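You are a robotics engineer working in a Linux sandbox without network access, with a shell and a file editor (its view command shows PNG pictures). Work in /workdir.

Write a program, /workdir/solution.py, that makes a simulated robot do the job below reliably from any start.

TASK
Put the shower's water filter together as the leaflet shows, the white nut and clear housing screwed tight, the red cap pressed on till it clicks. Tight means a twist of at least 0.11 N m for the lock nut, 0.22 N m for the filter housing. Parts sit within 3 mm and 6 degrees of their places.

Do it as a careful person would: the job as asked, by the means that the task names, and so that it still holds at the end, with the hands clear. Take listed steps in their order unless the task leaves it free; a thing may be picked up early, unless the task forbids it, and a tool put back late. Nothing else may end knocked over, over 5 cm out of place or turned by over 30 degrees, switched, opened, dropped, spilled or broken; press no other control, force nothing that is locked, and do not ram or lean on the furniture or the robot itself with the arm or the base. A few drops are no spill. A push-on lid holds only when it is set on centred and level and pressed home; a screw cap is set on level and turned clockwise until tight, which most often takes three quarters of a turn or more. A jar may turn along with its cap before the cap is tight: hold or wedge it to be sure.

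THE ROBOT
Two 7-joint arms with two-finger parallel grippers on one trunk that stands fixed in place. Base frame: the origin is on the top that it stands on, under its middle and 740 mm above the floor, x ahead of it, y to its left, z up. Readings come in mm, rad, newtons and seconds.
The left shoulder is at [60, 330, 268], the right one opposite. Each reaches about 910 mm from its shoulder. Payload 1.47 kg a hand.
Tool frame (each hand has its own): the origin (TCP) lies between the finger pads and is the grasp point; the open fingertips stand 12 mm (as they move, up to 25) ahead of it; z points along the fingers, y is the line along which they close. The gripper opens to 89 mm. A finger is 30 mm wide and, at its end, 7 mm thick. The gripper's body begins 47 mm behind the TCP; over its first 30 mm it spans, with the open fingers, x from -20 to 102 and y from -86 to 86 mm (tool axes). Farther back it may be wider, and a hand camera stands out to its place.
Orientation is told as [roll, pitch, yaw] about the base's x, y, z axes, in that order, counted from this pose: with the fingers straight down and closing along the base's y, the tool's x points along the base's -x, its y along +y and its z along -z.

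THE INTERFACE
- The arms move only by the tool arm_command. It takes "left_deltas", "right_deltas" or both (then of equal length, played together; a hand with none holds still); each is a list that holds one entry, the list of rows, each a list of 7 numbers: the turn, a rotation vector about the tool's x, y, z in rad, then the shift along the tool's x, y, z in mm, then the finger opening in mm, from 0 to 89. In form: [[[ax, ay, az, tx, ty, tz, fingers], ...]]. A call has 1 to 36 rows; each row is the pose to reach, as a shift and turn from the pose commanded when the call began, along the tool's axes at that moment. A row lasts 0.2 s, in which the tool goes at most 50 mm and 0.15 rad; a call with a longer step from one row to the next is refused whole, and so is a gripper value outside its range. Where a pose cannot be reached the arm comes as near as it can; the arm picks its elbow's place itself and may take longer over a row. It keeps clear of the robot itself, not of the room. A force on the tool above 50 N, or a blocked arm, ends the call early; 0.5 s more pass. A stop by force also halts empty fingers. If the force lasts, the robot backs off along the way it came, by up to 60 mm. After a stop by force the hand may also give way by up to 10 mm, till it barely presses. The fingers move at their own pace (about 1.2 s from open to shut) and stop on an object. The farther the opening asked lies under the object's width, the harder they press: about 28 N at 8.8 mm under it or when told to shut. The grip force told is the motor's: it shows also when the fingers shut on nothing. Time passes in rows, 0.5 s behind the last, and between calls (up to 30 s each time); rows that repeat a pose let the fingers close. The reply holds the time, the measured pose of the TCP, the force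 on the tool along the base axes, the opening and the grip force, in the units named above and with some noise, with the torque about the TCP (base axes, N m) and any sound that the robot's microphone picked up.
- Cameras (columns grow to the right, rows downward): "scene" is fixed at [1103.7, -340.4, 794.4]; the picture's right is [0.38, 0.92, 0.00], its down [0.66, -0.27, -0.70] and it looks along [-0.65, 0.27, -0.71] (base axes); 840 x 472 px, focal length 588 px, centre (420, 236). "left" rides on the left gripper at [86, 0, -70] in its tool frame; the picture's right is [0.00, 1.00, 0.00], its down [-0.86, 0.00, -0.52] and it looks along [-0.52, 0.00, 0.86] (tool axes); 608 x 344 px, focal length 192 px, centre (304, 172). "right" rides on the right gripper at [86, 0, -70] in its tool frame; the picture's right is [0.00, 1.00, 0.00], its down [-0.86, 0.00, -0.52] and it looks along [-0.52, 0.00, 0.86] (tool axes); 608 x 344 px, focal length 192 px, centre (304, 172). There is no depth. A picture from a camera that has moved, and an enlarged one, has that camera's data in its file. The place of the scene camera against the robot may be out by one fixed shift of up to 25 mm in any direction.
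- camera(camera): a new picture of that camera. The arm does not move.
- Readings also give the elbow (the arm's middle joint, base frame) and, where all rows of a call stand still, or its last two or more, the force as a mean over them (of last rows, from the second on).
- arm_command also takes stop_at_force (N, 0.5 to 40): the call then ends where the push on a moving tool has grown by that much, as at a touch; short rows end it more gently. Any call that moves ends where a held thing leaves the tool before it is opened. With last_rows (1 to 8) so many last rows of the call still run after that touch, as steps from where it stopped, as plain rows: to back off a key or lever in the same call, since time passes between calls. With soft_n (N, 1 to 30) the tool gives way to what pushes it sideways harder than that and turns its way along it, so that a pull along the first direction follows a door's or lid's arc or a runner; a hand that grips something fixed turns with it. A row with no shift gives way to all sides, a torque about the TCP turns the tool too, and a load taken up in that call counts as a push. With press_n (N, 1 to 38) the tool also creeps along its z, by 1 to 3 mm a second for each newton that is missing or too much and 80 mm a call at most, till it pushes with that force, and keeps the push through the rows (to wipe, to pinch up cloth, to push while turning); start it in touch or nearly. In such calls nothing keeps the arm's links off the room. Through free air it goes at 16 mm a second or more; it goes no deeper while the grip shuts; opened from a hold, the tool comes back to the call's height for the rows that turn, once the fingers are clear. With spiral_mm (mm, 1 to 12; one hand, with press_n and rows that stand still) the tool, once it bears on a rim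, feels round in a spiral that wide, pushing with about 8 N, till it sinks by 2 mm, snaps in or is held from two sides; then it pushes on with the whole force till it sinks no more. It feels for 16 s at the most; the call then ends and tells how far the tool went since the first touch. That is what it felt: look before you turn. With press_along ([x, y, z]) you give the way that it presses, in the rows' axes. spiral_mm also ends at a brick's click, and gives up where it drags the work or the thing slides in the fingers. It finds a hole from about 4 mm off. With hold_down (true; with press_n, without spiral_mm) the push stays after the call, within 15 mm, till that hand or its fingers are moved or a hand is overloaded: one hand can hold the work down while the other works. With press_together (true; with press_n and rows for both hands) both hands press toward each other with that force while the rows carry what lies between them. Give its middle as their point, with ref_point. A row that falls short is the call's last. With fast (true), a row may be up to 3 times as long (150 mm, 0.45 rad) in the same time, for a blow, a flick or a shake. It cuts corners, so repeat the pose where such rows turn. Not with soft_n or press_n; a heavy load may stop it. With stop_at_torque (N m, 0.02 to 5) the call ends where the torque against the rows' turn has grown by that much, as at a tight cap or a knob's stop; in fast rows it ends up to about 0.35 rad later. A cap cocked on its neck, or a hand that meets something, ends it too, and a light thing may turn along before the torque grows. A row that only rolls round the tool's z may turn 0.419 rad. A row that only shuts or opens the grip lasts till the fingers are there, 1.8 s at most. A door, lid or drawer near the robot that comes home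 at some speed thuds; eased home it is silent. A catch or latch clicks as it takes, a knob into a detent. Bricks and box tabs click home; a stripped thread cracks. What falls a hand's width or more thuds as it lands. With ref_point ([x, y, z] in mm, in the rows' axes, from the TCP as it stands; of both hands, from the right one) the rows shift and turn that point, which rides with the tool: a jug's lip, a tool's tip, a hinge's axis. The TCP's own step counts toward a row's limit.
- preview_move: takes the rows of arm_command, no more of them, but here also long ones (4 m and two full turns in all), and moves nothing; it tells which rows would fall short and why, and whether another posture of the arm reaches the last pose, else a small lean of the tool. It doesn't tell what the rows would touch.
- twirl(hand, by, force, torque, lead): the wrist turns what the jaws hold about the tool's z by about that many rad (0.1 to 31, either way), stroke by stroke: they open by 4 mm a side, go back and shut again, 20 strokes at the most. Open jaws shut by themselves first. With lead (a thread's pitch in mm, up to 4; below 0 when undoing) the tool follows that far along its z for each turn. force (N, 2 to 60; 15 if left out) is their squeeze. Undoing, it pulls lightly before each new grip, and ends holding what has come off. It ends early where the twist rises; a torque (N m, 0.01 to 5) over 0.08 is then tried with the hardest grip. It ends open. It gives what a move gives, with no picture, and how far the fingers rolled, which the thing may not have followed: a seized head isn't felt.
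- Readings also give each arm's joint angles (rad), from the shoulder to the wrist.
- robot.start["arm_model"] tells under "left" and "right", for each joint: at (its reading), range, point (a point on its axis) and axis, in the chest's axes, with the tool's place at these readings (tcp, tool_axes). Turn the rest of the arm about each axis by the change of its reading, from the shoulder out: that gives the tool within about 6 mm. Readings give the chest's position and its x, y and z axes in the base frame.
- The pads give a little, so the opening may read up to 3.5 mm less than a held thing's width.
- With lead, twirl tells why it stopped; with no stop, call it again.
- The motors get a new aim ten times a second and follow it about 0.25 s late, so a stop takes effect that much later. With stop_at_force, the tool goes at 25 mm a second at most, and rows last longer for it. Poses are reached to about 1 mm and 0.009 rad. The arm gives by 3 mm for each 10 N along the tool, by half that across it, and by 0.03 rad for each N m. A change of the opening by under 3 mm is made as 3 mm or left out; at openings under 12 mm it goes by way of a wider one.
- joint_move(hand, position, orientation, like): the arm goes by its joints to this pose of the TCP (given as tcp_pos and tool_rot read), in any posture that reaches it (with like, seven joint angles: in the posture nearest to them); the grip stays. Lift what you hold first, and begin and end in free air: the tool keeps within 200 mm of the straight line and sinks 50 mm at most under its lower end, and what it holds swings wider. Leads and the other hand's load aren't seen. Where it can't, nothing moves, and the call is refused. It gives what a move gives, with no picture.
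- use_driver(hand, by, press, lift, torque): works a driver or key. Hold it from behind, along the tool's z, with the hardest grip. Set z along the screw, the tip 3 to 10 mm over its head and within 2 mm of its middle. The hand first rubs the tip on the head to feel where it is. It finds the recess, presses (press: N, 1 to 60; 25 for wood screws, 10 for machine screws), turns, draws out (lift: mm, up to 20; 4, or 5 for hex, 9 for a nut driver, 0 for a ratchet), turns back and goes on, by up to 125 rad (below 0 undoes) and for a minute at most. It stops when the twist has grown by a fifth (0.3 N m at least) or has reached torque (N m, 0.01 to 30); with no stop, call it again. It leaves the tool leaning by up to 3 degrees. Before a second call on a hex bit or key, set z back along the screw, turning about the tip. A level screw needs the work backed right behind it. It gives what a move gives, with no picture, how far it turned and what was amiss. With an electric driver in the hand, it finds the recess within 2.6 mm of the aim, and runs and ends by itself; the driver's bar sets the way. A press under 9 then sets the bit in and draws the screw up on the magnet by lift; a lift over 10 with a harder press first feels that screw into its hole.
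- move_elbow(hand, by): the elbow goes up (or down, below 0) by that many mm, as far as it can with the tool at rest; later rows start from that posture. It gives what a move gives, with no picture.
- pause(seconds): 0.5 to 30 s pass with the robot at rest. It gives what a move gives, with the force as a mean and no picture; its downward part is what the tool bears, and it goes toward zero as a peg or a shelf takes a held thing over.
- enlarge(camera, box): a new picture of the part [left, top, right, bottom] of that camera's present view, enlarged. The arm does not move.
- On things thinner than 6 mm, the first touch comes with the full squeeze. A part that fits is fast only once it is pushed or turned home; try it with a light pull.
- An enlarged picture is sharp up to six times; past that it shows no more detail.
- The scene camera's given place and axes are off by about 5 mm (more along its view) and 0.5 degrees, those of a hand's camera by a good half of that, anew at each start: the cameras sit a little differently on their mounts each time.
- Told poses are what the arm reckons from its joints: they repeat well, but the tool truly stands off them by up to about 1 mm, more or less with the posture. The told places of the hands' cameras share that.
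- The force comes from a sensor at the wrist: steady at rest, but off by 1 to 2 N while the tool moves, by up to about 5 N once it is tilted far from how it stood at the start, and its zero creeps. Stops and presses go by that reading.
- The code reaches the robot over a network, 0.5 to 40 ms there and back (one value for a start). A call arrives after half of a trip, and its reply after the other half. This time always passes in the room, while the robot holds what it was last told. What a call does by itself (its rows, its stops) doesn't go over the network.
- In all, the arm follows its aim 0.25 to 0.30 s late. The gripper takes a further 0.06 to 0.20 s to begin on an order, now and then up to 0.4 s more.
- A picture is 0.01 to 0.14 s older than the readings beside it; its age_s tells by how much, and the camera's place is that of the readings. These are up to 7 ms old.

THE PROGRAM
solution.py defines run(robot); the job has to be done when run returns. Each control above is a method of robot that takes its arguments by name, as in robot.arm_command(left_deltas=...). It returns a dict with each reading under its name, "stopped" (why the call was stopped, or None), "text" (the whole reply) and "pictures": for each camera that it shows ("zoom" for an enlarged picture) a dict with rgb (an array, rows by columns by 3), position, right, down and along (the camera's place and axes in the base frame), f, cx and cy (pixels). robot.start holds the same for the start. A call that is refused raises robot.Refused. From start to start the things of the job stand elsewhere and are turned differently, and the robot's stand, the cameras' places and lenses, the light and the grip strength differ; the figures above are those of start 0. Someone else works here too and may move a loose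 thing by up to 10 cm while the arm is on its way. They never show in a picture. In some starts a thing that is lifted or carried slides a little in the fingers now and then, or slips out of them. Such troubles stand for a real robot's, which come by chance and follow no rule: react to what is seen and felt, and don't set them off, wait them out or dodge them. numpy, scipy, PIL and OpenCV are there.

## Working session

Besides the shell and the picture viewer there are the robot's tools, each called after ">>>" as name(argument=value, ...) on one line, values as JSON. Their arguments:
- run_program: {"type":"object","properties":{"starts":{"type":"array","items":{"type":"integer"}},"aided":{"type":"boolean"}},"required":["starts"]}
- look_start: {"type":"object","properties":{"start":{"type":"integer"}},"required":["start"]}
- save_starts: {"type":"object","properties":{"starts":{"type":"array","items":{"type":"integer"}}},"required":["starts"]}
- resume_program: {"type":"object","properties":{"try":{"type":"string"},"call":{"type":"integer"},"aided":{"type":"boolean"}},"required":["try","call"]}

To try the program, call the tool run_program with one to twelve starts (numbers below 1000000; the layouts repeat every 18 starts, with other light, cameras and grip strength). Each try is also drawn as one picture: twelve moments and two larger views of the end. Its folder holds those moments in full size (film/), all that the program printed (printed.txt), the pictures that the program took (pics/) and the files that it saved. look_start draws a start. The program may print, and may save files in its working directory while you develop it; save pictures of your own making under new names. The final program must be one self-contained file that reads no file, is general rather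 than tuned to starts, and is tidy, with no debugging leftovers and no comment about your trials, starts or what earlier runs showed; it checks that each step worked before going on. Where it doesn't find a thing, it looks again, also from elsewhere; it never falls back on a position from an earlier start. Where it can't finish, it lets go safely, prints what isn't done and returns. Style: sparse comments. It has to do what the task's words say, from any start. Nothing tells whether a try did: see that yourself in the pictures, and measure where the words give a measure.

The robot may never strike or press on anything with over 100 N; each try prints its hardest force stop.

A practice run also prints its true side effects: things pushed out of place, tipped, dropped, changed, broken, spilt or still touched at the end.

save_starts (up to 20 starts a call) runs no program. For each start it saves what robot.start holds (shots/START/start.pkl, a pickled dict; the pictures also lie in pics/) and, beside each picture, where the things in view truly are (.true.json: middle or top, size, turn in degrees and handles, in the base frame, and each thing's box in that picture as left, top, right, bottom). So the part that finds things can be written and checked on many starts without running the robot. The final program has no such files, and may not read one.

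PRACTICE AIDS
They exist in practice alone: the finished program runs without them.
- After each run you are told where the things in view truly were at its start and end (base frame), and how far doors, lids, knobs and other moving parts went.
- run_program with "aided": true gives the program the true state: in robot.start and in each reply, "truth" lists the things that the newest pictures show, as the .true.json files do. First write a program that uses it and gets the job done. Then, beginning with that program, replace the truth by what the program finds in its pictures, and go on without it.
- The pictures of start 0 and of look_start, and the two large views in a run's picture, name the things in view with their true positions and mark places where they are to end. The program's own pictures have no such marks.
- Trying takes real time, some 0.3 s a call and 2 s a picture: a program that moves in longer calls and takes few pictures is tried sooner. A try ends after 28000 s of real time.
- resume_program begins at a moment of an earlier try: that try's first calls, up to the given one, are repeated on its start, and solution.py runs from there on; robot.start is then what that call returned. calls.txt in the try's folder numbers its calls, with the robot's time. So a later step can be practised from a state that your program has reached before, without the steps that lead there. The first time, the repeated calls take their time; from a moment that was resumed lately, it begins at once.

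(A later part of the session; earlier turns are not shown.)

```bash
cd /workdir; sed -n 381,800p src/e_job.py; cat dev/hook.py
```

```text
    def measure_hold(self, part):
        foot = self.foot()
        view = self.rig.look(self.hand, foot + part.height * UP, part.edges[-1][0] + 11)
        slides = np.arange(-16, 4, 1.5) if part is HOUSING else [2 * (part is RING)]
        (xy, score), slide = max(((view.fit(foot, lifted(part.edges, foot[2] + dz), 9), dz) for dz in slides),
                                 key=lambda fit: fit[0][1])
        if score < 0.12:
            raise Retry(f'the {part.name} sits badly in the fingers')
        foot = np.r_[xy, foot[2] + min(slide + 1.5, 0)]
        self.offset = self.rig.tool(self.hand).T @ (foot - self.rig.tcp(self.hand))

    def carry(self, part):
        """Brings the part next to the filter's top; returns the filter's axis and the hand's azimuth."""
        hand, entry = self.hand, max(part.mouth, 138) + 8

        def way(stance):
            short = axis - (30 + 2 * part.radius) * heading(stance.azimuth)[:2]
            feet = (np.r_[short, entry], np.r_[axis, entry], np.r_[axis, part.rest - 3])
            return [self.holding(foot, stance.azimuth) for foot in feet]

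        for _ in range(6):
            axis = self.finder.spot(hand, BASE)
            facing = self.rig.pose(hand)[3]
            stances = self.placings(part, hand, [self.stance.side])
            stances.sort(key=lambda stance: stance.cost + 0.4 * abs(wrap(stance.azimuth - facing)))
            azimuth = self.first_reached(stances, way).azimuth
            measured = self.measure_axis()
            if measured is not None:
                return measured, azimuth
            self.finder.glance(hand, axis, BASE)
        raise Retry('the base could not be measured')

    def lower(self, part, axis, azimuth):
        """Lowers the part over the axis, trying a little to each side if it lands on something."""
        rig, hand, entry = self.rig, self.hand, max(part.mouth, 138) + 5
        firm, slack, aside = (8, 7, 1.3) if part in LAYERS else (3, 4.5, 2.2) if part is HOUSING else (3, 2.5, 1.3)
        stages = ((part.mouth + 3, 5, 3), (part.mouth - 3, 1.5, 3), (part.rest + 3, 5, firm), (part.rest - slack - 1.5, 1.5, 3))
        rig.move(hand, *(self.holding(np.r_[xy, entry], azimuth) for xy in (self.foot()[:2], axis)))
        for nudge in ((0, 0), (aside, 0), (-aside, 0), (0, aside), (0, -aside)):
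            xy = axis + (nudge[0] * heading(azimuth) + nudge[1] * heading(azimuth + np.pi / 2))[:2]
            rig.settle(hand, self.holding(np.r_[xy, self.foot()[2]], azimuth))
            touched = any(rig.move(hand, self.holding(np.r_[xy, z], azimuth), step=step, touch=touch)
                          for z, step, touch in stages if z < self.foot()[2] - 1)
            if self.foot()[2] < part.rest + slack:
                landed = touched or part is RING
                break
            rig.move(hand, self.holding(self.foot() + 4 * UP, azimuth))
        else:
            landed = part in LAYERS and self.foot()[2] < part.mouth - 10
        if landed and part.seat < NUT.seat and part is not HOUSING:
            landed = rig.look(hand, np.r_[axis, TIP[1]], 14).fit(axis, [TIP], 4)[1] > 0.25
        if not landed:
            rig.move(hand, self.holding(np.r_[xy, entry + 3], azimuth))
        return landed

    def let_go(self, opening):
        rig, hand = self.rig, self.hand
        rig.held = None
        rig.grip(hand, opening)
        now = rig.pose(hand)
        rig.move(hand, np.r_[now[:2], max(now[2], rig.cruise()), now[3:]])

    def place(self, part):
        for _ in range(2):
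            axis, azimuth = self.carry(part)
            self.measure_hold(part)
            self.table.tallest = max(self.table.tallest, part.rest + part.height)
            self.offered = True
            if self.lower(part, axis, azimuth):
                self.let_go(14 if part is RING else part.opening)
                return
            self.offered = False
        raise Retry(f'the {part.name} would not go on')

    def sits(self, part):
        """Whether the part shows on the filter, at the height where it is let go."""
        rig, hand, axis = self.rig, self.hand, self.table.spots[BASE].xy
        azimuth, z = rig.pose(hand)[3], part.seat if part is RING else part.rest
        rig.travel(hand, np.r_[axis - 50 * heading(azimuth)[:2], rig.cruise(), azimuth, LEAN], opening=max(part.opening, 60))
        view = rig.look(hand, np.r_[axis, z + part.height], 42)
        if part is RING:
            axis, score = view.fit(axis, [TIP], 12)
            if score < 0.4:
                return False
            self.finder.confirmed(BASE, axis)
            self.caught = view.dark_side(axis, 20, BOSS_TOP)
            if self.caught is not None:
                return False
        xy, score = view.fit(axis, lifted(part.edges, z), 8)
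        if score - view.colour_penalty(xy, raised(part.shape, z)).item() < part.sure:
            return False
        if part in (NUT, HOUSING, CAP):
            self.finder.confirmed(BASE, xy)
        return True

    def upright(self, z, opening):
        """Stands the hand upright over the filter, in a posture that reaches down to that height."""
        rig, hand, axis = self.rig, self.hand, self.table.spots[BASE].xy
        over = np.r_[axis, rig.cruise() + 10, rig.arms[hand].bearing(axis), 0]
        if not rig.travel(hand, over, [np.r_[axis, z, over[3:]]], opening):
            raise Failed('the hand cannot stand upright over the filter')
        return over

    def twist(self):
        return self.rig.read(self.hand, 'wrist_torque')[2]

    def stroke(self, thread, pose):
        """One light turn and back; returns the twist that it met at its end."""
        rig, hand, turn, push = self.rig, self.hand, 4.7, 3.5
        shares = np.arange(1, 13) / 12
        lead = thread.pitch * turn / (2 * np.pi)
        rig.command(hand, [[0] * 7, [0, 0, 0, 0, 0, push, 0]] + [[0, 0, turn * s, 0, 0, push + lead * s, 0] for s in shares])
        loaded, rolled = self.twist(), (pose[3] - rig.pose(hand)[3] + 0.5) % (2 * np.pi) - 0.5
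        back = [[0, 0, 0, 0, 0, -push, 0], [0, 0, 0, 0, 0, -push, thread.opening]]
        rig.command(hand, back + [[0, 0, -rolled * s, 0, 0, -push - lead * s, thread.opening] for s in shares])
        twist = loaded - self.twist()
        if np.linalg.norm(rig.tcp(hand) - pose[:3]) > 1:
            rig.move(hand, pose)
        return twist

    def tighten(self, part, push, pose):
        """Turns while pressing the base onto the table so that it cannot follow; returns the twist."""
        rig, hand, twists = self.rig, self.hand, []
        rig.grip(hand, 0)
        rig.command(hand, [[0] * 7] * 3, press_n=push)
        for count, step in ((5, 0.1), (2, 0.03), (2, 0.03)):
            rig.command(hand, [[0, 0, step * k, 0, 0, 0, 0] for k in range(1, count + 1)], press_n=push)
            # Fingers that have slid down onto the pad no longer twist the nut alone.
            if part is NUT and rig.tcp(hand)[2] - fingertip(part.width) < part.seat + 1.5:
                break
            twists.append(self.twist())
        pose[:2] = rig.tcp(hand)[:2]
        rise = 0.6 * max(rig.read(hand, 'contact_force')[2], 0)
        rig.command(hand, [[0, 0, 0, 0, 0, -rise, 0], [0, 0, 0, 0, 0, -rise, THREADS[part.name].opening]])
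        rig.move(hand, pose)
        self.finder.confirmed(BASE, pose[:2].copy())
        return max(twists) - self.twist() if twists else None

    def touch_top(self, top):
        """Brings the shut fingertips onto the filter's top; returns the height felt."""
        rig, hand, tip = self.rig, self.hand, fingertip(0)
        axis, azimuth = self.table.spots[BASE].xy, rig.pose(hand)[3]
        rig.move(hand, np.r_[axis, top + tip + 20, azimuth, 0])
        rig.grip(hand, 0)
        rig.move(hand, np.r_[axis, top + tip + 4, azimuth, 0], step=5, touch=2) or rig.move(
            hand, np.r_[axis, top + tip - 5, azimuth, 0], step=1, touch=2)
        return rig.tcp(hand)[2] - tip

    def screw(self, part):
        rig, hand, thread = self.rig, self.hand, THREADS[part.name]
        pose = self.upright(thread.grip_z, thread.opening)
        pose[3] = rig.rolled_to(hand, -2.35)
        rig.move(hand, rig.pose(hand), pose)
        pose[2] = thread.grip_z
        rig.move(hand, pose + [0, 0, 35, 0, 0])
        if rig.move(hand, pose, step=5, touch=4):
            raise Retry(f'the fingers met something at the {part.name}')
        push, best = thread.push, 0
        for _ in range(7):
            if best < 2 * thread.seated and not any(self.stroke(thread, pose) > thread.seated for _ in range(13)):
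                raise Failed(f'the {part.name} turns without end')
            twist = self.tighten(part, push, pose)
            push += -2 if twist is None else 1
            best = max(best, twist or 0)
            if best >= thread.aim:
                break
        if best < thread.tight:
            raise Failed(f'the {part.name} does not get tight')
        print(f'The {part.name} took a twist of {best:.2f} N m.')
        top = part.seat + part.height
        felt = self.touch_top(top)
        self.let_go(0)
        if abs(felt - top) > 2.8:
            raise Failed(f'the {part.name} is tight but {felt - top:.0f} mm off its seat')

    def press(self, part):
        rig, hand, top = self.rig, self.hand, part.rest + part.height
        self.upright(top + fingertip(0), 0)
        self.touch_top(top)
        for force in (14, 22, 30):
            rig.command(hand, [[0] * 7] * 5, press_n=force)
            if any('snap' in sound or 'click' in sound for sound in rig.heard):
                break
        else:
            raise Failed(f'the {part.name} did not click')
        self.let_go(0)

    def put_back(self):
        """Sets a held part down where it was taken, and clears the hand."""
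        rig, hand, part = self.rig, self.hand, self.rig.held
        if part:
            with suppress(Retry):
                rig.travel(hand, self.holding(self.origin + 50 * UP, self.stance.azimuth))
                below = np.r_[self.foot()[:2], self.origin[2] - 3]
                rig.move(hand, self.holding(below, rig.pose(hand)[3]), step=3, touch=3)
                self.table.spots[part.name] = Spot(below[:2], 5)
        self.let_go(max(rig.opening[hand], min(rig.read(hand, 'gripper_width') + 12, 89)))

    def fit(self, part):
        self.offered, self.laid, self.balked = False, None, []
        for _ in range(12):
            try:
                self.caught = None
                if not (self.offered and self.stand_by(self.hand) is not None and self.sits(part)):
                    self.offered = self.caught is not None
                    self.unhook(self.caught) if self.offered else self.pick(part)
                    self.rig.heard.clear()
                    self.place(part)
                    if not self.sits(part):
                        raise Retry(f'the {part.name} does not show on the filter')
                if part.name in THREADS:
                    self.screw(part)
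                elif part is CAP:
                    self.press(part)
                self.done.append(part)
                return
            except Retry as trouble:
                print(f'Trying again: {trouble}.')
                self.finder.upset = True
                if self.hand:
                    self.put_back()
        raise Failed(f'the {part.name} could not be fitted')

    def run(self):
        self.rig.park_both()
        self.finder.survey()
        try:
            for tall in (BASE, HOUSING.name):
                self.finder.spot(None, tall)
            for part in PARTS:
                self.fit(part)
            print('The filter is put together.')
        except Failed as trouble:
            print(f'Stopped: {trouble}. Not done:', ', '.join(part.name for part in PARTS if part not in self.done))
            if self.hand:
                self.put_back()
        if self.hand:
            with suppress(Retry):
                self.rig.park(self.hand)


def run(robot):
    Job(robot).run()


# ---------------- dev hook ----------------
import pickle as _pk, time as _tm, functools as _ft, traceback as _tb, os as _os
from PIL import Image as _Im
_L = open('log.txt', 'w'); _T = {}; _S = dict(t=0, n=0, depth=0, pic=0); _V = []
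def _f(x):
    if isinstance(x, Part): return x.name
    if isinstance(x, Thread): return 'thr'
    if isinstance(x, Stance): return f'St({x.cost:.1f},{x.hand[0]},{x.azimuth:.2f},{x.side})'
    if isinstance(x, np.ndarray): return str(np.round(x, 2).tolist())
    if isinstance(x, (float, np.floating)): return f'{x:.3f}'
    if isinstance(x, (list, tuple)): return '[' + ','.join(_f(a) for a in x[:4]) + (f'..{len(x)}' if len(x) > 4 else '') + ']'
    if isinstance(x, dict): return '{' + ', '.join(f'{k[:9]}:{_f(v)}' for k, v in x.items()) + '}'
    if isinstance(x, View): return 'view'
    if isinstance(x, Spot): return 'Spot' + _f(list(x))
    if callable(x): return 'fn'
    return str(x)
def _log(*a):
    _L.write(f"{_S['t']:6.1f} #{_S['n']} " + ' ' * _S['depth'] + ' '.join(_f(x) for x in a) + '\n'); _L.flush()
def _wrap(cls, name, pre=True, args=True):
    fn = getattr(cls, name)
    @_ft.wraps(fn)
    def g(self, *a, **k):
        if pre: _log(name, *(a if args else ())); _S['depth'] += 1
        try: r = fn(self, *a, **k)
        except Exception as e:
            _S['depth'] -= pre; _log('!!', name, repr(e)); raise
        _S['depth'] -= pre
        if not pre: _log(name, *(a if args else ()), '->', r)
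        elif r is not None: _log('<-', name, r)
        return r
    setattr(cls, name, g)
class _Rob:
    def __init__(s, r): s._r = r; s.start = r.start; s.Refused = r.Refused; s._note(r.start)
    def _note(s, r):
        for t in r.get('truth') or []: _T[t['name']] = t
        _S['t'] = r.get('t', _S['t'])
    def __getattr__(s, name):
        fn = getattr(s._r, name)
        def g(**k):
            r = fn(**k); _S['n'] += 1; s._note(r)
            if name in ('arm_command', 'joint_move'):
                h = k.get('hand') or ('left' if 'left_deltas' in k else 'right')
                opt = {a: b for a, b in k.items() if 'deltas' not in a and a not in ('hand', 'position', 'orientation')}
                _log('  .', name[:3], h[0], len(k.get(h + '_deltas', [[]])[0]), opt or '', r[h + '_tcp_pos'], 'F', r[h + '_contact_force'], 'M', r[h + '_wrist_torque'][2], 'w', r[h + '_gripper_width'], 'j', np.array(r[h + '_joint angles']), (r['stopped'] or '')[:90], r.get('heard', ''))
            elif name == 'preview_move':
                if 'short' in r['text']: _log('  . preview', r['text'][:170])
            else:
                _S['pic'] += 1; _log('  . pic', _S['pic'], k, r.get('heard', ''))
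            return r
        return g
for _c, _ns in ((Finder, 'survey glance'), (Job, 'fit stand_by calibrate approach pick drag unhook turn_over ease_to carry lower place sits screw press put_back measure_axis measure_hold touch_top tighten stroke'), (Rig, 'park swing')):
    for _n in _ns.split():
        if hasattr(_c, _n): _wrap(_c, _n, args=_n != 'ease_to')
_wrap(View, 'fit', False); _wrap(View, 'find', False, False); _wrap(View, 'leaflet', False, False); _wrap(View, 'find_fallen', False, False); _wrap(View, 'dark_side', False, False)
_wrap(Job, 'pickings', False, False); _wrap(Job, 'first_reached', False, False); _wrap(Rig, 'travel', False, False)
_look = Rig.look
def _look2(self, camera, point, radius):
    v = _look(self, camera, point, radius)
    if _T:
        for n, t in _T.items():
            if np.linalg.norm(np.array(t['centre'][:2]) - point[:2]) < 30 and 'tray' not in n and t.get('foot_top_z', [0, 0])[1] > point[2] - 25:
                _log('  truth', n, t['centre'], t.get('foot_top_z'), 'tilt', t.get('tilt'))
    _V.append(dict(pic=_S['pic'], n=_S['n'], camera=camera, point=point, jpg=cv2.imencode('.jpg', v.rgb, [1, 95])[1], place=v.place, axes=v.axes, f=v.f, centre=v.centre, white=v.white,
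                   tcp=self.tcp(camera) if camera in HANDS else None, tool=self.tool(camera) if camera in HANDS else None))
    return v
Rig.look = _look2
def run(robot):
    t0 = _tm.time(); job = Job(_Rob(robot))
    try:
        _DEV(job) if '_DEV' in globals() else job.run()
    except Exception:
        _log(_tb.format_exc()); print(_tb.format_exc()[-900:])
    _log('mount', {k: v * [1, 1, 1, 1e3, 1e3, 1e3] for k, v in job.rig.mount_error.items()})
    print('t', _S['t'], 'real', round(_tm.time() - t0), 'cpu', round(_tm.process_time()))
    _pk.dump(_V, open('V.pkl', 'wb'))
_Rinit = Rig.__init__
def _init(self, robot):
    if 'arm_model' not in robot.start or len(robot.start.get('pictures') or {}) < 3:
        st = dict(robot.start); base = _pk.load(open(f'/workdir/shots/{_LAYOUT}/start.pkl', 'rb')) if _os.path.exists('/workdir/shots') else None
        st['pictures'] = {c: robot.camera(camera=c)['pictures'][c] for c in ('scene', 'left', 'right')}
        print('resumed; arm_model' , 'arm_model' in st)
        if 'arm_model' not in st: st['arm_model'] = base['arm_model']
        robot.start = st
    _Rinit(self, robot)
    self.opening = {h: min(89, float(self.read(h, 'gripper_width'))) for h in HANDS}
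Rig.__init__ = _init
_LAYOUT = 3
```

```bash
cd /workdir; ls runs | tail -5; grep -c "<- swing False" runs/030_*/log.txt runs/03[1-4]_*/log.txt 2>/dev/null | grep -v ":0"; grep -c "<- swing True" runs/030_*/log.txt | head -14; awk 'length>120 {print FILENAME": "FNR": "length}' src/*.py; cat dev/ed.py; cat dev/rstat.py
```

```text
033_start4
033_start7
033_start9
034_start4
034_start7
runs/030_start44/log.txt:1
runs/030_start48/log.txt:1
runs/030_start50/log.txt:1
runs/031_start14/log.txt:1
runs/031_start45/log.txt:7
runs/031_start48/log.txt:1
runs/032_start4/log.txt:1
runs/034_start4/log.txt:8
runs/030_start38/log.txt:21
runs/030_start39/log.txt:4
runs/030_start44/log.txt:12
runs/030_start45/log.txt:7
runs/030_start48/log.txt:7
runs/030_start49/log.txt:3
runs/030_start50/log.txt:8
runs/030_start52/log.txt:4
runs/030_start53/log.txt:24
runs/030_start54/log.txt:4
runs/030_start55/log.txt:7
runs/030_start66/log.txt:15
src/b_view.py: 146: 124
src/c_model.py: 93: 122
src/d_rig.py: 125: 121
src/e_job.py: 122: 122
src/e_job.py: 184: 129
src/e_job.py: 194: 121
src/e_job.py: 291: 122
src/e_job.py: 339: 134
src/e_job.py: 417: 128
src/e_job.py: 459: 125
src/e_job.py: 492: 125
A,B,C,D,E=['/workdir/src/'+f for f in ('a_head.py','b_view.py','c_model.py','d_rig.py','e_job.py')]
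H='/workdir/dev/hook.py'
def sub(f,a,b):
    s=open(f).read(); assert s.count(a)==1,(f,a,s.count(a)); open(f,'w').write(s.replace(a,b))
import sys,re,glob
for d in sorted(sum((glob.glob(f'runs/{a}*') for a in sys.argv[1:]),[])):
    L=open(d+'/log.txt').read().split('\n'); out=[]; cur=''
    for k,l in enumerate(L):
        m=re.search(r'#\d+ fit (\w+)',l)
        if m: cur=m.group(1)[:4]; out.append('\n  '+cur+':')
        if ' measure_hold ' in l and '!!' not in l:
            tr=[x for x in L[k+1:k+5] if 'truth' in x]; ft=[x for x in L[k+1:k+6] if ' fit [' in x][0]
            n=list(map(float,re.findall(r'-?\d+\.?\d*',ft.split(' fit ')[1])))
            out.append(f' hold d({n[-3]-n[0]:.1f},{n[-2]-n[1]:.1f}) s{n[-1]:.2f}')
            if tr:
                t=list(map(float,re.findall(r'-?\d+\.?\d*',tr[-1].split('truth')[1])))
                out.append(f' dz{(t[3]+t[4])/2-n[2]:.1f} t{t[5]:.0f}')
        if re.search(r'<- lower',l):
            j=k-1
            while ' lower ' not in L[j]: j-=1
            out.append(f" low:{l.split()[-1][0]}{sum('stopped' in x for x in L[j:k])}")
        if re.search(r'<- sits',l):
            ft=[x for x in L[k-4:k] if ' fit [' in x]
            if ft:
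                n=list(map(float,re.findall(r'-?\d+\.?\d*',ft[-1].split(' fit ')[1])))
                out.append(f" sits:{l.split()[-1][0]} s{n[-1]:.2f} d({n[-3]-n[0]:.1f},{n[-2]-n[1]:.1f})")
        if '<- measure_axis' in l:
            ft=[x for x in L[k-3:k] if ' fit [' in x]
            out.append(' axis '+'/'.join(x.split(',')[-1][:4] for x in ft))
        if '!!' in l and re.search(r'!! (pick|place|screw|press|fit)',l): out.append(' !!'+l.split('!!')[1][:60])
        if ' swing ' in l and '<-' not in l: out.append(' SWING')
        if ' survey' in l: out.append(' SURVEY')
        if '<- glance False' in l: out.append(' NOTSEEN')
    print(d,''.join(out))
```

```bash
cd /workdir; for r in 030_start44 030_start48 030_start50 034_start4; do echo == $r; grep -n -B5 -A6 -m1 "<- swing False" runs/$r/log.txt | cut -c1-260; done; grep -h -i "refus" runs/030_start44/calls.txt runs/034_start4/calls.txt runs/030_start48/calls.txt runs/030_start50/calls.txt| cut -c1-400 | head
```

```text
== 030_start44
739- 455.4 #323    park left
740- 455.4 #324      . preview right hand would fall short: row 1, 2, 3, 4, 5, 6, 7 (row 1: the arm is stretched; short by 74.0 mm and 0.0 rad; another posture of the arm reaches the last pose)
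741- 455.4 #325      . preview right hand would fall short: row 1, 2, 3, 4, 5, 6, 7 (row 1: the arm is stretched; short by 218.0 mm and 0.0 rad; another posture of the arm reaches the last pose)
742- 455.4 #325    swing right [409.95, -153.66, 243.91, 0.5, 0.7]
743- 457.1 #326       . arm r 13  [770.800,-164.200,206.300] F [0.000,0.400,-1.600] M 0.000 w 55.600 j [-0.05, 1.25, 0.37, 0.33, 0.34, 1.54, -1.51]  
744: 457.1 #326    <- swing False
745- 457.1 #326    travel -> False
746- 457.1 #326    park left
747- 457.1 #327      . preview right hand would fall short: row 1 (row 1: the arm is stretched; short by 60.0 mm and 0.0 rad; another posture of the arm reaches the last pose)
748- 457.1 #328      . preview right hand would fall short: row 1, 2 (row 1: the arm is stretched; short by 206.0 mm and 0.0 rad; another posture of the arm reaches the last pose)
749- 457.1 #328    swing right [464.81, -197.58, 243.91, 1.28, 0.7]
750- 458.0 #329       . arm r 10  [769.200,-163.700,216.900] F [0.400,0.400,-1.100] M 0.030 w 55.600 j [-0.09, 1.18, 0.46, 0.44, 0.28, 1.5, -1.5]  
== 030_start48
546- 300.9 #230    park left
547- 300.9 #231      . preview right hand would fall short: row 3, 4 (row 3: the arm is stretched; short by 12.0 mm and 0.017 rad; another posture of the arm reaches the last pose)
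548- 300.9 #232      . preview right hand would fall short: row 3, 4 (row 3: the arm is stretched; short by 51.0 mm and 0.087 rad; another posture of the arm reaches the last pose)
549- 300.9 #232    swing right [470.34, 212.45, 177.28, -0.8, 0.7]
550- 303.9 #233       . arm r 11  [415.300,-208.900,392.700] F [-0.500,0.000,-0.400] M 0.020 w 42.900 j [-2.13, 0.82, 2.86, 2.43, -0.83, 1.16, 1.14]  
551: 303.9 #233    <- swing False
552- 303.9 #233    travel -> False
553- 303.9 #233    park left
554- 308.9 #235      . arm r 22  [575.700,101.400,177.100] F [-0.400,0.000,0.100] M -0.050 w 42.900 j [0.02, 1.34, 1.4, 0.83, -0.59, 1.54, -1.48]  
555- 308.9 #235    travel -> True
556- 308.9 #235    first_reached -> St(1.8,r,2.32,0)
557- 308.9 #235    measure_axis
== 030_start50
728- 475.2 #318      . preview right hand would fall short: row 1, 2, 3, 4, 5, 6, 7 (row 1: the arm is stretched; short by 71.0 mm and 0.0 rad; another posture of the arm reaches the last pose)
729- 475.2 #319      . preview right hand would fall short: row 1, 2 (row 1: the arm is stretched; short by 206.0 mm and 0.0 rad; another posture of the arm reaches the last pose)
730- 475.2 #320      . preview right hand would fall short: row 1, 2, 3, 4, 5, 6, 7 (row 1: the arm is stretched; short by 206.0 mm and 0.0 rad; another posture of the arm reaches the last pose)
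731- 475.2 #320    swing right [456.63, -166.29, 243.71, 0.5, 0.7]
732- 476.9 #321       . arm r 13  [771.600,-163.900,205.600] F [0.000,0.500,-0.900] M -0.010 w 55.400 j [-0.05, 1.25, 0.4, 0.33, 0.33, 1.54, -1.52]  
733: 476.9 #321    <- swing False
734- 476.9 #321    travel -> False
735- 476.9 #321    park left
736- 476.9 #322      . preview right hand would fall short: row 1 (row 1: the arm is stretched; short by 60.0 mm and 0.0 rad; another posture of the arm reaches the last pose)
737- 476.9 #323      . preview right hand would fall short: row 1, 2 (row 1: the arm is stretched; short by 207.0 mm and 0.0 rad; another posture of the arm reaches the last pose)
738- 476.9 #323    swing right [489.02, -200.49, 243.71, 1.02, 0.7]
739- 477.9 #324       . arm r 10  [769.600,-163.800,216.800] F [0.000,0.300,-0.900] M -0.020 w 55.400 j [-0.07, 1.21, 0.41, 0.39, 0.32, 1.52, -1.51]  
== 034_start4
395- 336.6 #185      . preview right hand would fall short: row 2, 3, 4 (row 2: the arm is stretched; short by 3.0 mm and 0.611 rad; another posture of the arm reaches the last pose)
396- 336.6 #186      . preview right hand would fall short: row 1, 2, 3, 4, 5, 6, 7, 8, 9, 10 (row 1: the arm is stretched; short by 20.0 mm and 0.0 rad; another posture of the arm reaches the last pos
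397- 336.6 #187      . preview right hand would fall short: row 1, 2, 3, 4, 5, 6, 7, 8 (row 1: the arm is stretched; short by 20.0 mm and 0.0 rad; another posture of the arm reaches the last pose)
398- 336.6 #187    swing right [761.13, -216.24, 210.0, 1.26, 0.35]
399- 340.0 #188       . arm r 6  [680.900,-224.400,394.300] F [-0.200,0.100,0.100] M -0.020 w 26.500 j [0.14, 0.42, -0.13, 1.09, 0.35, 1.45, 2.12]  
400: 340.0 #188    <- swing False
401- 340.0 #188    travel -> False
402- 340.0 #189      . preview right hand would fall short: row 2, 3, 4 (row 2: the arm is stretched; short by 33.0 mm and 0.506 rad; another posture of the arm reaches the last pose)
403- 340.0 #190      . preview right hand would fall short: row 3, 4, 5, 6, 7, 8, 9 (row 3: joint 7 at its end (1 is at the shoulder); short by 29.0 mm and 0.489 rad; another posture of the arm reaches
404- 340.0 #191      . preview right hand would fall short: row 1, 2, 3, 4, 5, 6 (row 1: the arm is stretched; short by 5.0 mm and 0.122 rad; another posture of the arm reaches the last pose)
405- 340.0 #192      . preview right hand would fall short: row 2, 3, 4, 5, 6, 7, 8, 9, 10 (row 2: joint 7 at its end (1 is at the shoulder); short by 3.0 mm and 0.105 rad; another posture of the arm r
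406- 340.0 #192    swing right [755.87, -213.28, 210.0, 0.86, 0.35]
```

```bash
cd /workdir; sed -n 725,790p runs/030_start44/log.txt | cut -c1-230; sed -n 318,332p runs/030_start44/calls.txt | cut -c1-300
```

```text
 445.2 #316    park left
 447.1 #318      . arm r 4  [771.100,-162.400,205.500] F [0.000,0.700,-0.200] M -0.010 w 75.600 j [-0.02, 1.22, 0.22, 0.36, 0.49, 1.53, -1.55]  
 447.1 #318    travel -> True
 447.1 #318    first_reached -> St(2.6,r,1.58,0)
 447.1 #318   <- approach St(2.6,r,1.58,0)
 448.2 #319     . arm r 1 {stop_at_f:5} [772.500,-162.400,192.300] F [0.100,0.500,-0.100] M 0.000 w 75.600 j [-0.02, 1.25, 0.23, 0.35, 0.48, 1.53, -1.55]  
 448.2 #320     . pic 59 {camera:right, box:[212,174,397,278]} 
 448.2 #320     truth filter housing [772.000,-160.000,73.000] [4.000,142.000] tilt 0
 448.2 #320   fit [772.0, -160.0] [[10.450,142]] 8 -> [[772.3, -161.0],0.663]
 449.1 #321     . arm r 1  [772.600,-164.000,174.800] F [0.400,0.200,-0.200] M 0.030 w 75.600 j [-0.08, 1.16, 0.33, 0.57, 0.4, 1.41, -1.59]  
 453.5 #322     . arm r 19 {stop_at_f:3} [772.600,-163.300,101.300] F [-0.100,0.500,-0.100] M -0.030 w 75.600 j [-0.1, 1.18, 0.34, 0.75, 0.42, 1.24, -1.7]  
 455.4 #323     . arm r 1  [772.400,-163.900,101.900] F [-1.200,0.300,2.000] M -0.020 w 55.600 j [-0.1, 1.18, 0.34, 0.76, 0.42, 1.24, -1.7]  
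 455.4 #323  place filter housing
 455.4 #323   carry filter housing
 455.4 #323    park left
 455.4 #324      . preview right hand would fall short: row 1, 2, 3, 4, 5, 6, 7 (row 1: the arm is stretched; short by 74.0 mm and 0.0 rad; another posture of the arm reaches the last pose)
 455.4 #325      . preview right hand would fall short: row 1, 2, 3, 4, 5, 6, 7 (row 1: the arm is stretched; short by 218.0 mm and 0.0 rad; another posture of the arm reaches the last pose)
 455.4 #325    swing right [409.95, -153.66, 243.91, 0.5, 0.7]
 457.1 #326       . arm r 13  [770.800,-164.200,206.300] F [0.000,0.400,-1.600] M 0.000 w 55.600 j [-0.05, 1.25, 0.37, 0.33, 0.34, 1.54, -1.51]  
 457.1 #326    <- swing False
 457.1 #326    travel -> False
 457.1 #326    park left
 457.1 #327      . preview right hand would fall short: row 1 (row 1: the arm is stretched; short by 60.0 mm and 0.0 rad; another posture of the arm reaches the last pose)
 457.1 #328      . preview right hand would fall short: row 1, 2 (row 1: the arm is stretched; short by 206.0 mm and 0.0 rad; another posture of the arm reaches the last pose)
 457.1 #328    swing right [464.81, -197.58, 243.91, 1.28, 0.7]
 458.0 #329       . arm r 10  [769.200,-163.700,216.900] F [0.400,0.400,-1.100] M 0.030 w 55.600 j [-0.09, 1.18, 0.46, 0.44, 0.28, 1.5, -1.5]  
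 460.6 #330       . joi r 0 {like:[0.507,-0.418,-0.395,1.954..7]} [465.000,-198.100,461.400] F [0.300,0.400,-1.100] M 0.010 w 55.600 j [0.5, -0.42, -0.39, 1.96, 0.5, 1.3, -1.23]  
 460.6 #330    <- swing True
 462.6 #332      . arm r 7  [463.900,-197.200,244.300] F [0.300,0.400,-1.600] M 0.010 w 55.600 j [0.54, -0.36, -0.45, 2.48, 0.69, 0.83, -1.63]  
 462.6 #332    travel -> True
 462.6 #332    first_reached -> St(1.4,r,1.28,0)
 462.6 #332    measure_axis
 462.6 #333       . pic 60 {camera:right, box:[241,117,368,189]} 
 462.6 #333       truth water filter base [488.000,-112.000,69.000] [0.000,137.000] tilt 0
 462.6 #333       truth gold cartridge [487.000,-112.000,62.000] [52.000,72.000] tilt 0
 462.6 #333       truth orange cartridge [488.000,-112.000,82.000] [72.000,92.000] tilt 0
 462.6 #333       truth black cartridge [488.000,-111.000,102.000] [92.000,112.000] tilt 0
 462.6 #333       truth sediment pad [488.000,-111.000,117.000] [112.000,122.000] tilt 0
 462.6 #333       truth lock nut [488.000,-112.000,130.000] [122.000,138.000] tilt 0
 462.6 #333     fit [490.8, -108.9] [[6.100,138],[14,138],[33.700,5]] 10 -> [[488.4, -112.8],0.599]
 462.6 #333     fit [488.4, -112.8] [[6.100,138],[14,138]] 1.600 -> [[488.3, -112.7],0.742]
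 462.6 #333    <- measure_axis [488.3, -112.7]
 462.6 #333   <- carry [[488.3, -112.7],1.278]
 462.6 #333   measure_hold filter housing
 462.6 #334      . pic 61 {camera:right, box:[193,195,417,322]} 
 462.6 #334      truth filter housing [465.000,-195.000,210.000] [141.000,280.000] tilt 1
 462.6 #334    fit [464.1, -194.74, 146.39] [[10.450,284.388]] 9 -> [[465.6, -194.94],0.309]
 462.6 #334   lower filter housing [488.3, -112.7] 1.278
 464.0 #335      . arm r 3  [487.200,-114.600,240.500] F [0.000,0.400,-1.600] M -0.020 w 55.600 j [0.65, -0.2, -0.35, 2.38, 0.83, 0.71, -1.57]  
 464.8 #336      . arm r 1  [486.700,-115.500,240.900] F [0.000,0.100,-1.300] M -0.020 w 55.600 j [0.65, -0.21, -0.35, 2.38, 0.82, 0.71, -1.57]  
 465.5 #337      . arm r 1  [487.300,-114.600,240.700] F [0.100,0.400,-1.200] M -0.010 w 55.600 j [0.65, -0.2, -0.35, 2.38, 0.83, 0.71, -1.56]  
 466.3 #338      . arm r 1  [486.900,-115.600,240.300] F [-0.200,0.200,-1.400] M -0.030 w 55.600 j [0.65, -0.2, -0.35, 2.38, 0.83, 0.71, -1.57]  
 467.6 #339      . arm r 4 {stop_at_f:3} [486.400,-114.800,223.400] F [0.100,0.300,-1.300] M -0.010 w 55.600 j [0.66, -0.18, -0.36, 2.4, 0.88, 0.68, -1.62]  
 469.2 #340      . arm r 5 {stop_at_f:3} [486.800,-115.000,216.600] F [0.000,0.400,-1.600] M -0.030 w 55.600 j [0.66, -0.16, -0.36, 2.4, 0.9, 0.67, -1.65]  
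 473.2 #341      . arm r 16 {stop_at_f:3} [487.000,-115.000,142.200] F [0.300,0.900,-0.600] M -0.010 w 55.600 j [0.68, 0.01, -0.37, 2.43, 1.19, 0.61, -1.95] stopped in row 16 (right hand): the force on the tool changed by as much 
 474.1 #342      . arm r 1  [487.600,-114.800,146.400] F [0.400,0.500,-1.500] M 0.010 w 55.600 j [0.68, 0.0, -0.37, 2.43, 1.18, 0.61, -1.93]  
 474.9 #343      . arm r 1  [486.800,-113.600,145.700] F [0.100,0.400,-1.500] M -0.010 w 55.600 j [0.68, 0.0, -0.36, 2.43, 1.18, 0.61, -1.93]  
 475.6 #344      . arm r 1  [487.200,-112.400,146.800] F [-0.100,0.300,-1.400] M -0.020 w 55.600 j [0.68, 0.0, -0.36, 2.43, 1.18, 0.61, -1.93]  
 476.4 #345      . arm r 1  [488.100,-113.000,146.200] F [0.100,0.700,-1.600] M -0.030 w 55.600 j [0.68, 0.01, -0.37, 2.42, 1.17, 0.62, -1.92]  
 477.6 #346      . arm r 2 {stop_at_f:3} [487.000,-112.900,141.600] F [0.400,0.400,-0.500] M 0.010 w 55.600 j [0.68, 0.01, -0.36, 2.43, 1.19, 0.61, -1.95] stopped in row 2 (right hand): the force on the tool changed by as much as 
 478.3 #347      . arm r 1  [487.700,-113.300,145.900] F [0.200,0.500,-1.300] M -0.010 w 55.600 j [0.68, 0.0, -0.36, 2.42, 1.18, 0.61, -1.93]  
 479.1 #348      . arm r 1  [485.000,-116.400,145.500] F [0.200,1.500,-1.600] M 0.010 w 55.600 j [0.68, -0.0, -0.37, 2.44, 1.18, 0.61, -1.94]  
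 479.8 #349      . arm r 1  [486.800,-117.900,146.100] F [-0.100,1.600,-1.300] M -0.020 w 55.600 j [0.67, -0.0, -0.37, 2.43, 1.17, 0.62, -1.94]  
 480.6 #350      . arm r 1  [485.700,-117.600,145.700] F [0.300,0.400,-1.500] M 0.000 w 55.600 j [0.67, -0.0, -0.37, 2.44, 1.17, 0.61, -1.94]  
 481.8 #351      . arm r 2 {stop_at_f:3} [486.300,-116.500,142.000] F [0.000,0.200,-0.200] M -0.020 w 55.600 j [0.68, 0.01, -0.36, 2.43, 1.19, 0.61, -1.95] stopped in row 2 (right hand): the force on the tool changed by as much as
 482.6 #352      . arm r 1  [486.000,-116.300,145.600] F [0.100,0.500,-1.800] M -0.020 w 55.600 j [0.67, -0.0, -0.37, 2.43, 1.19, 0.62, -1.94]  
318 447.1 s arm_command
319 448.2 s arm_command
320 448.2 s enlarge
321 449.1 s arm_command
322 453.5 s arm_command
323 455.4 s arm_command
324 455.5 s preview_move
325 455.5 s preview_move
326 457.1 s arm_command
327 457.1 s preview_move
328 457.1 s preview_move
329 458.0 s arm_command
330 460.6 s joint_move
331 460.6 s preview_move
332 462.6 s arm_command
```

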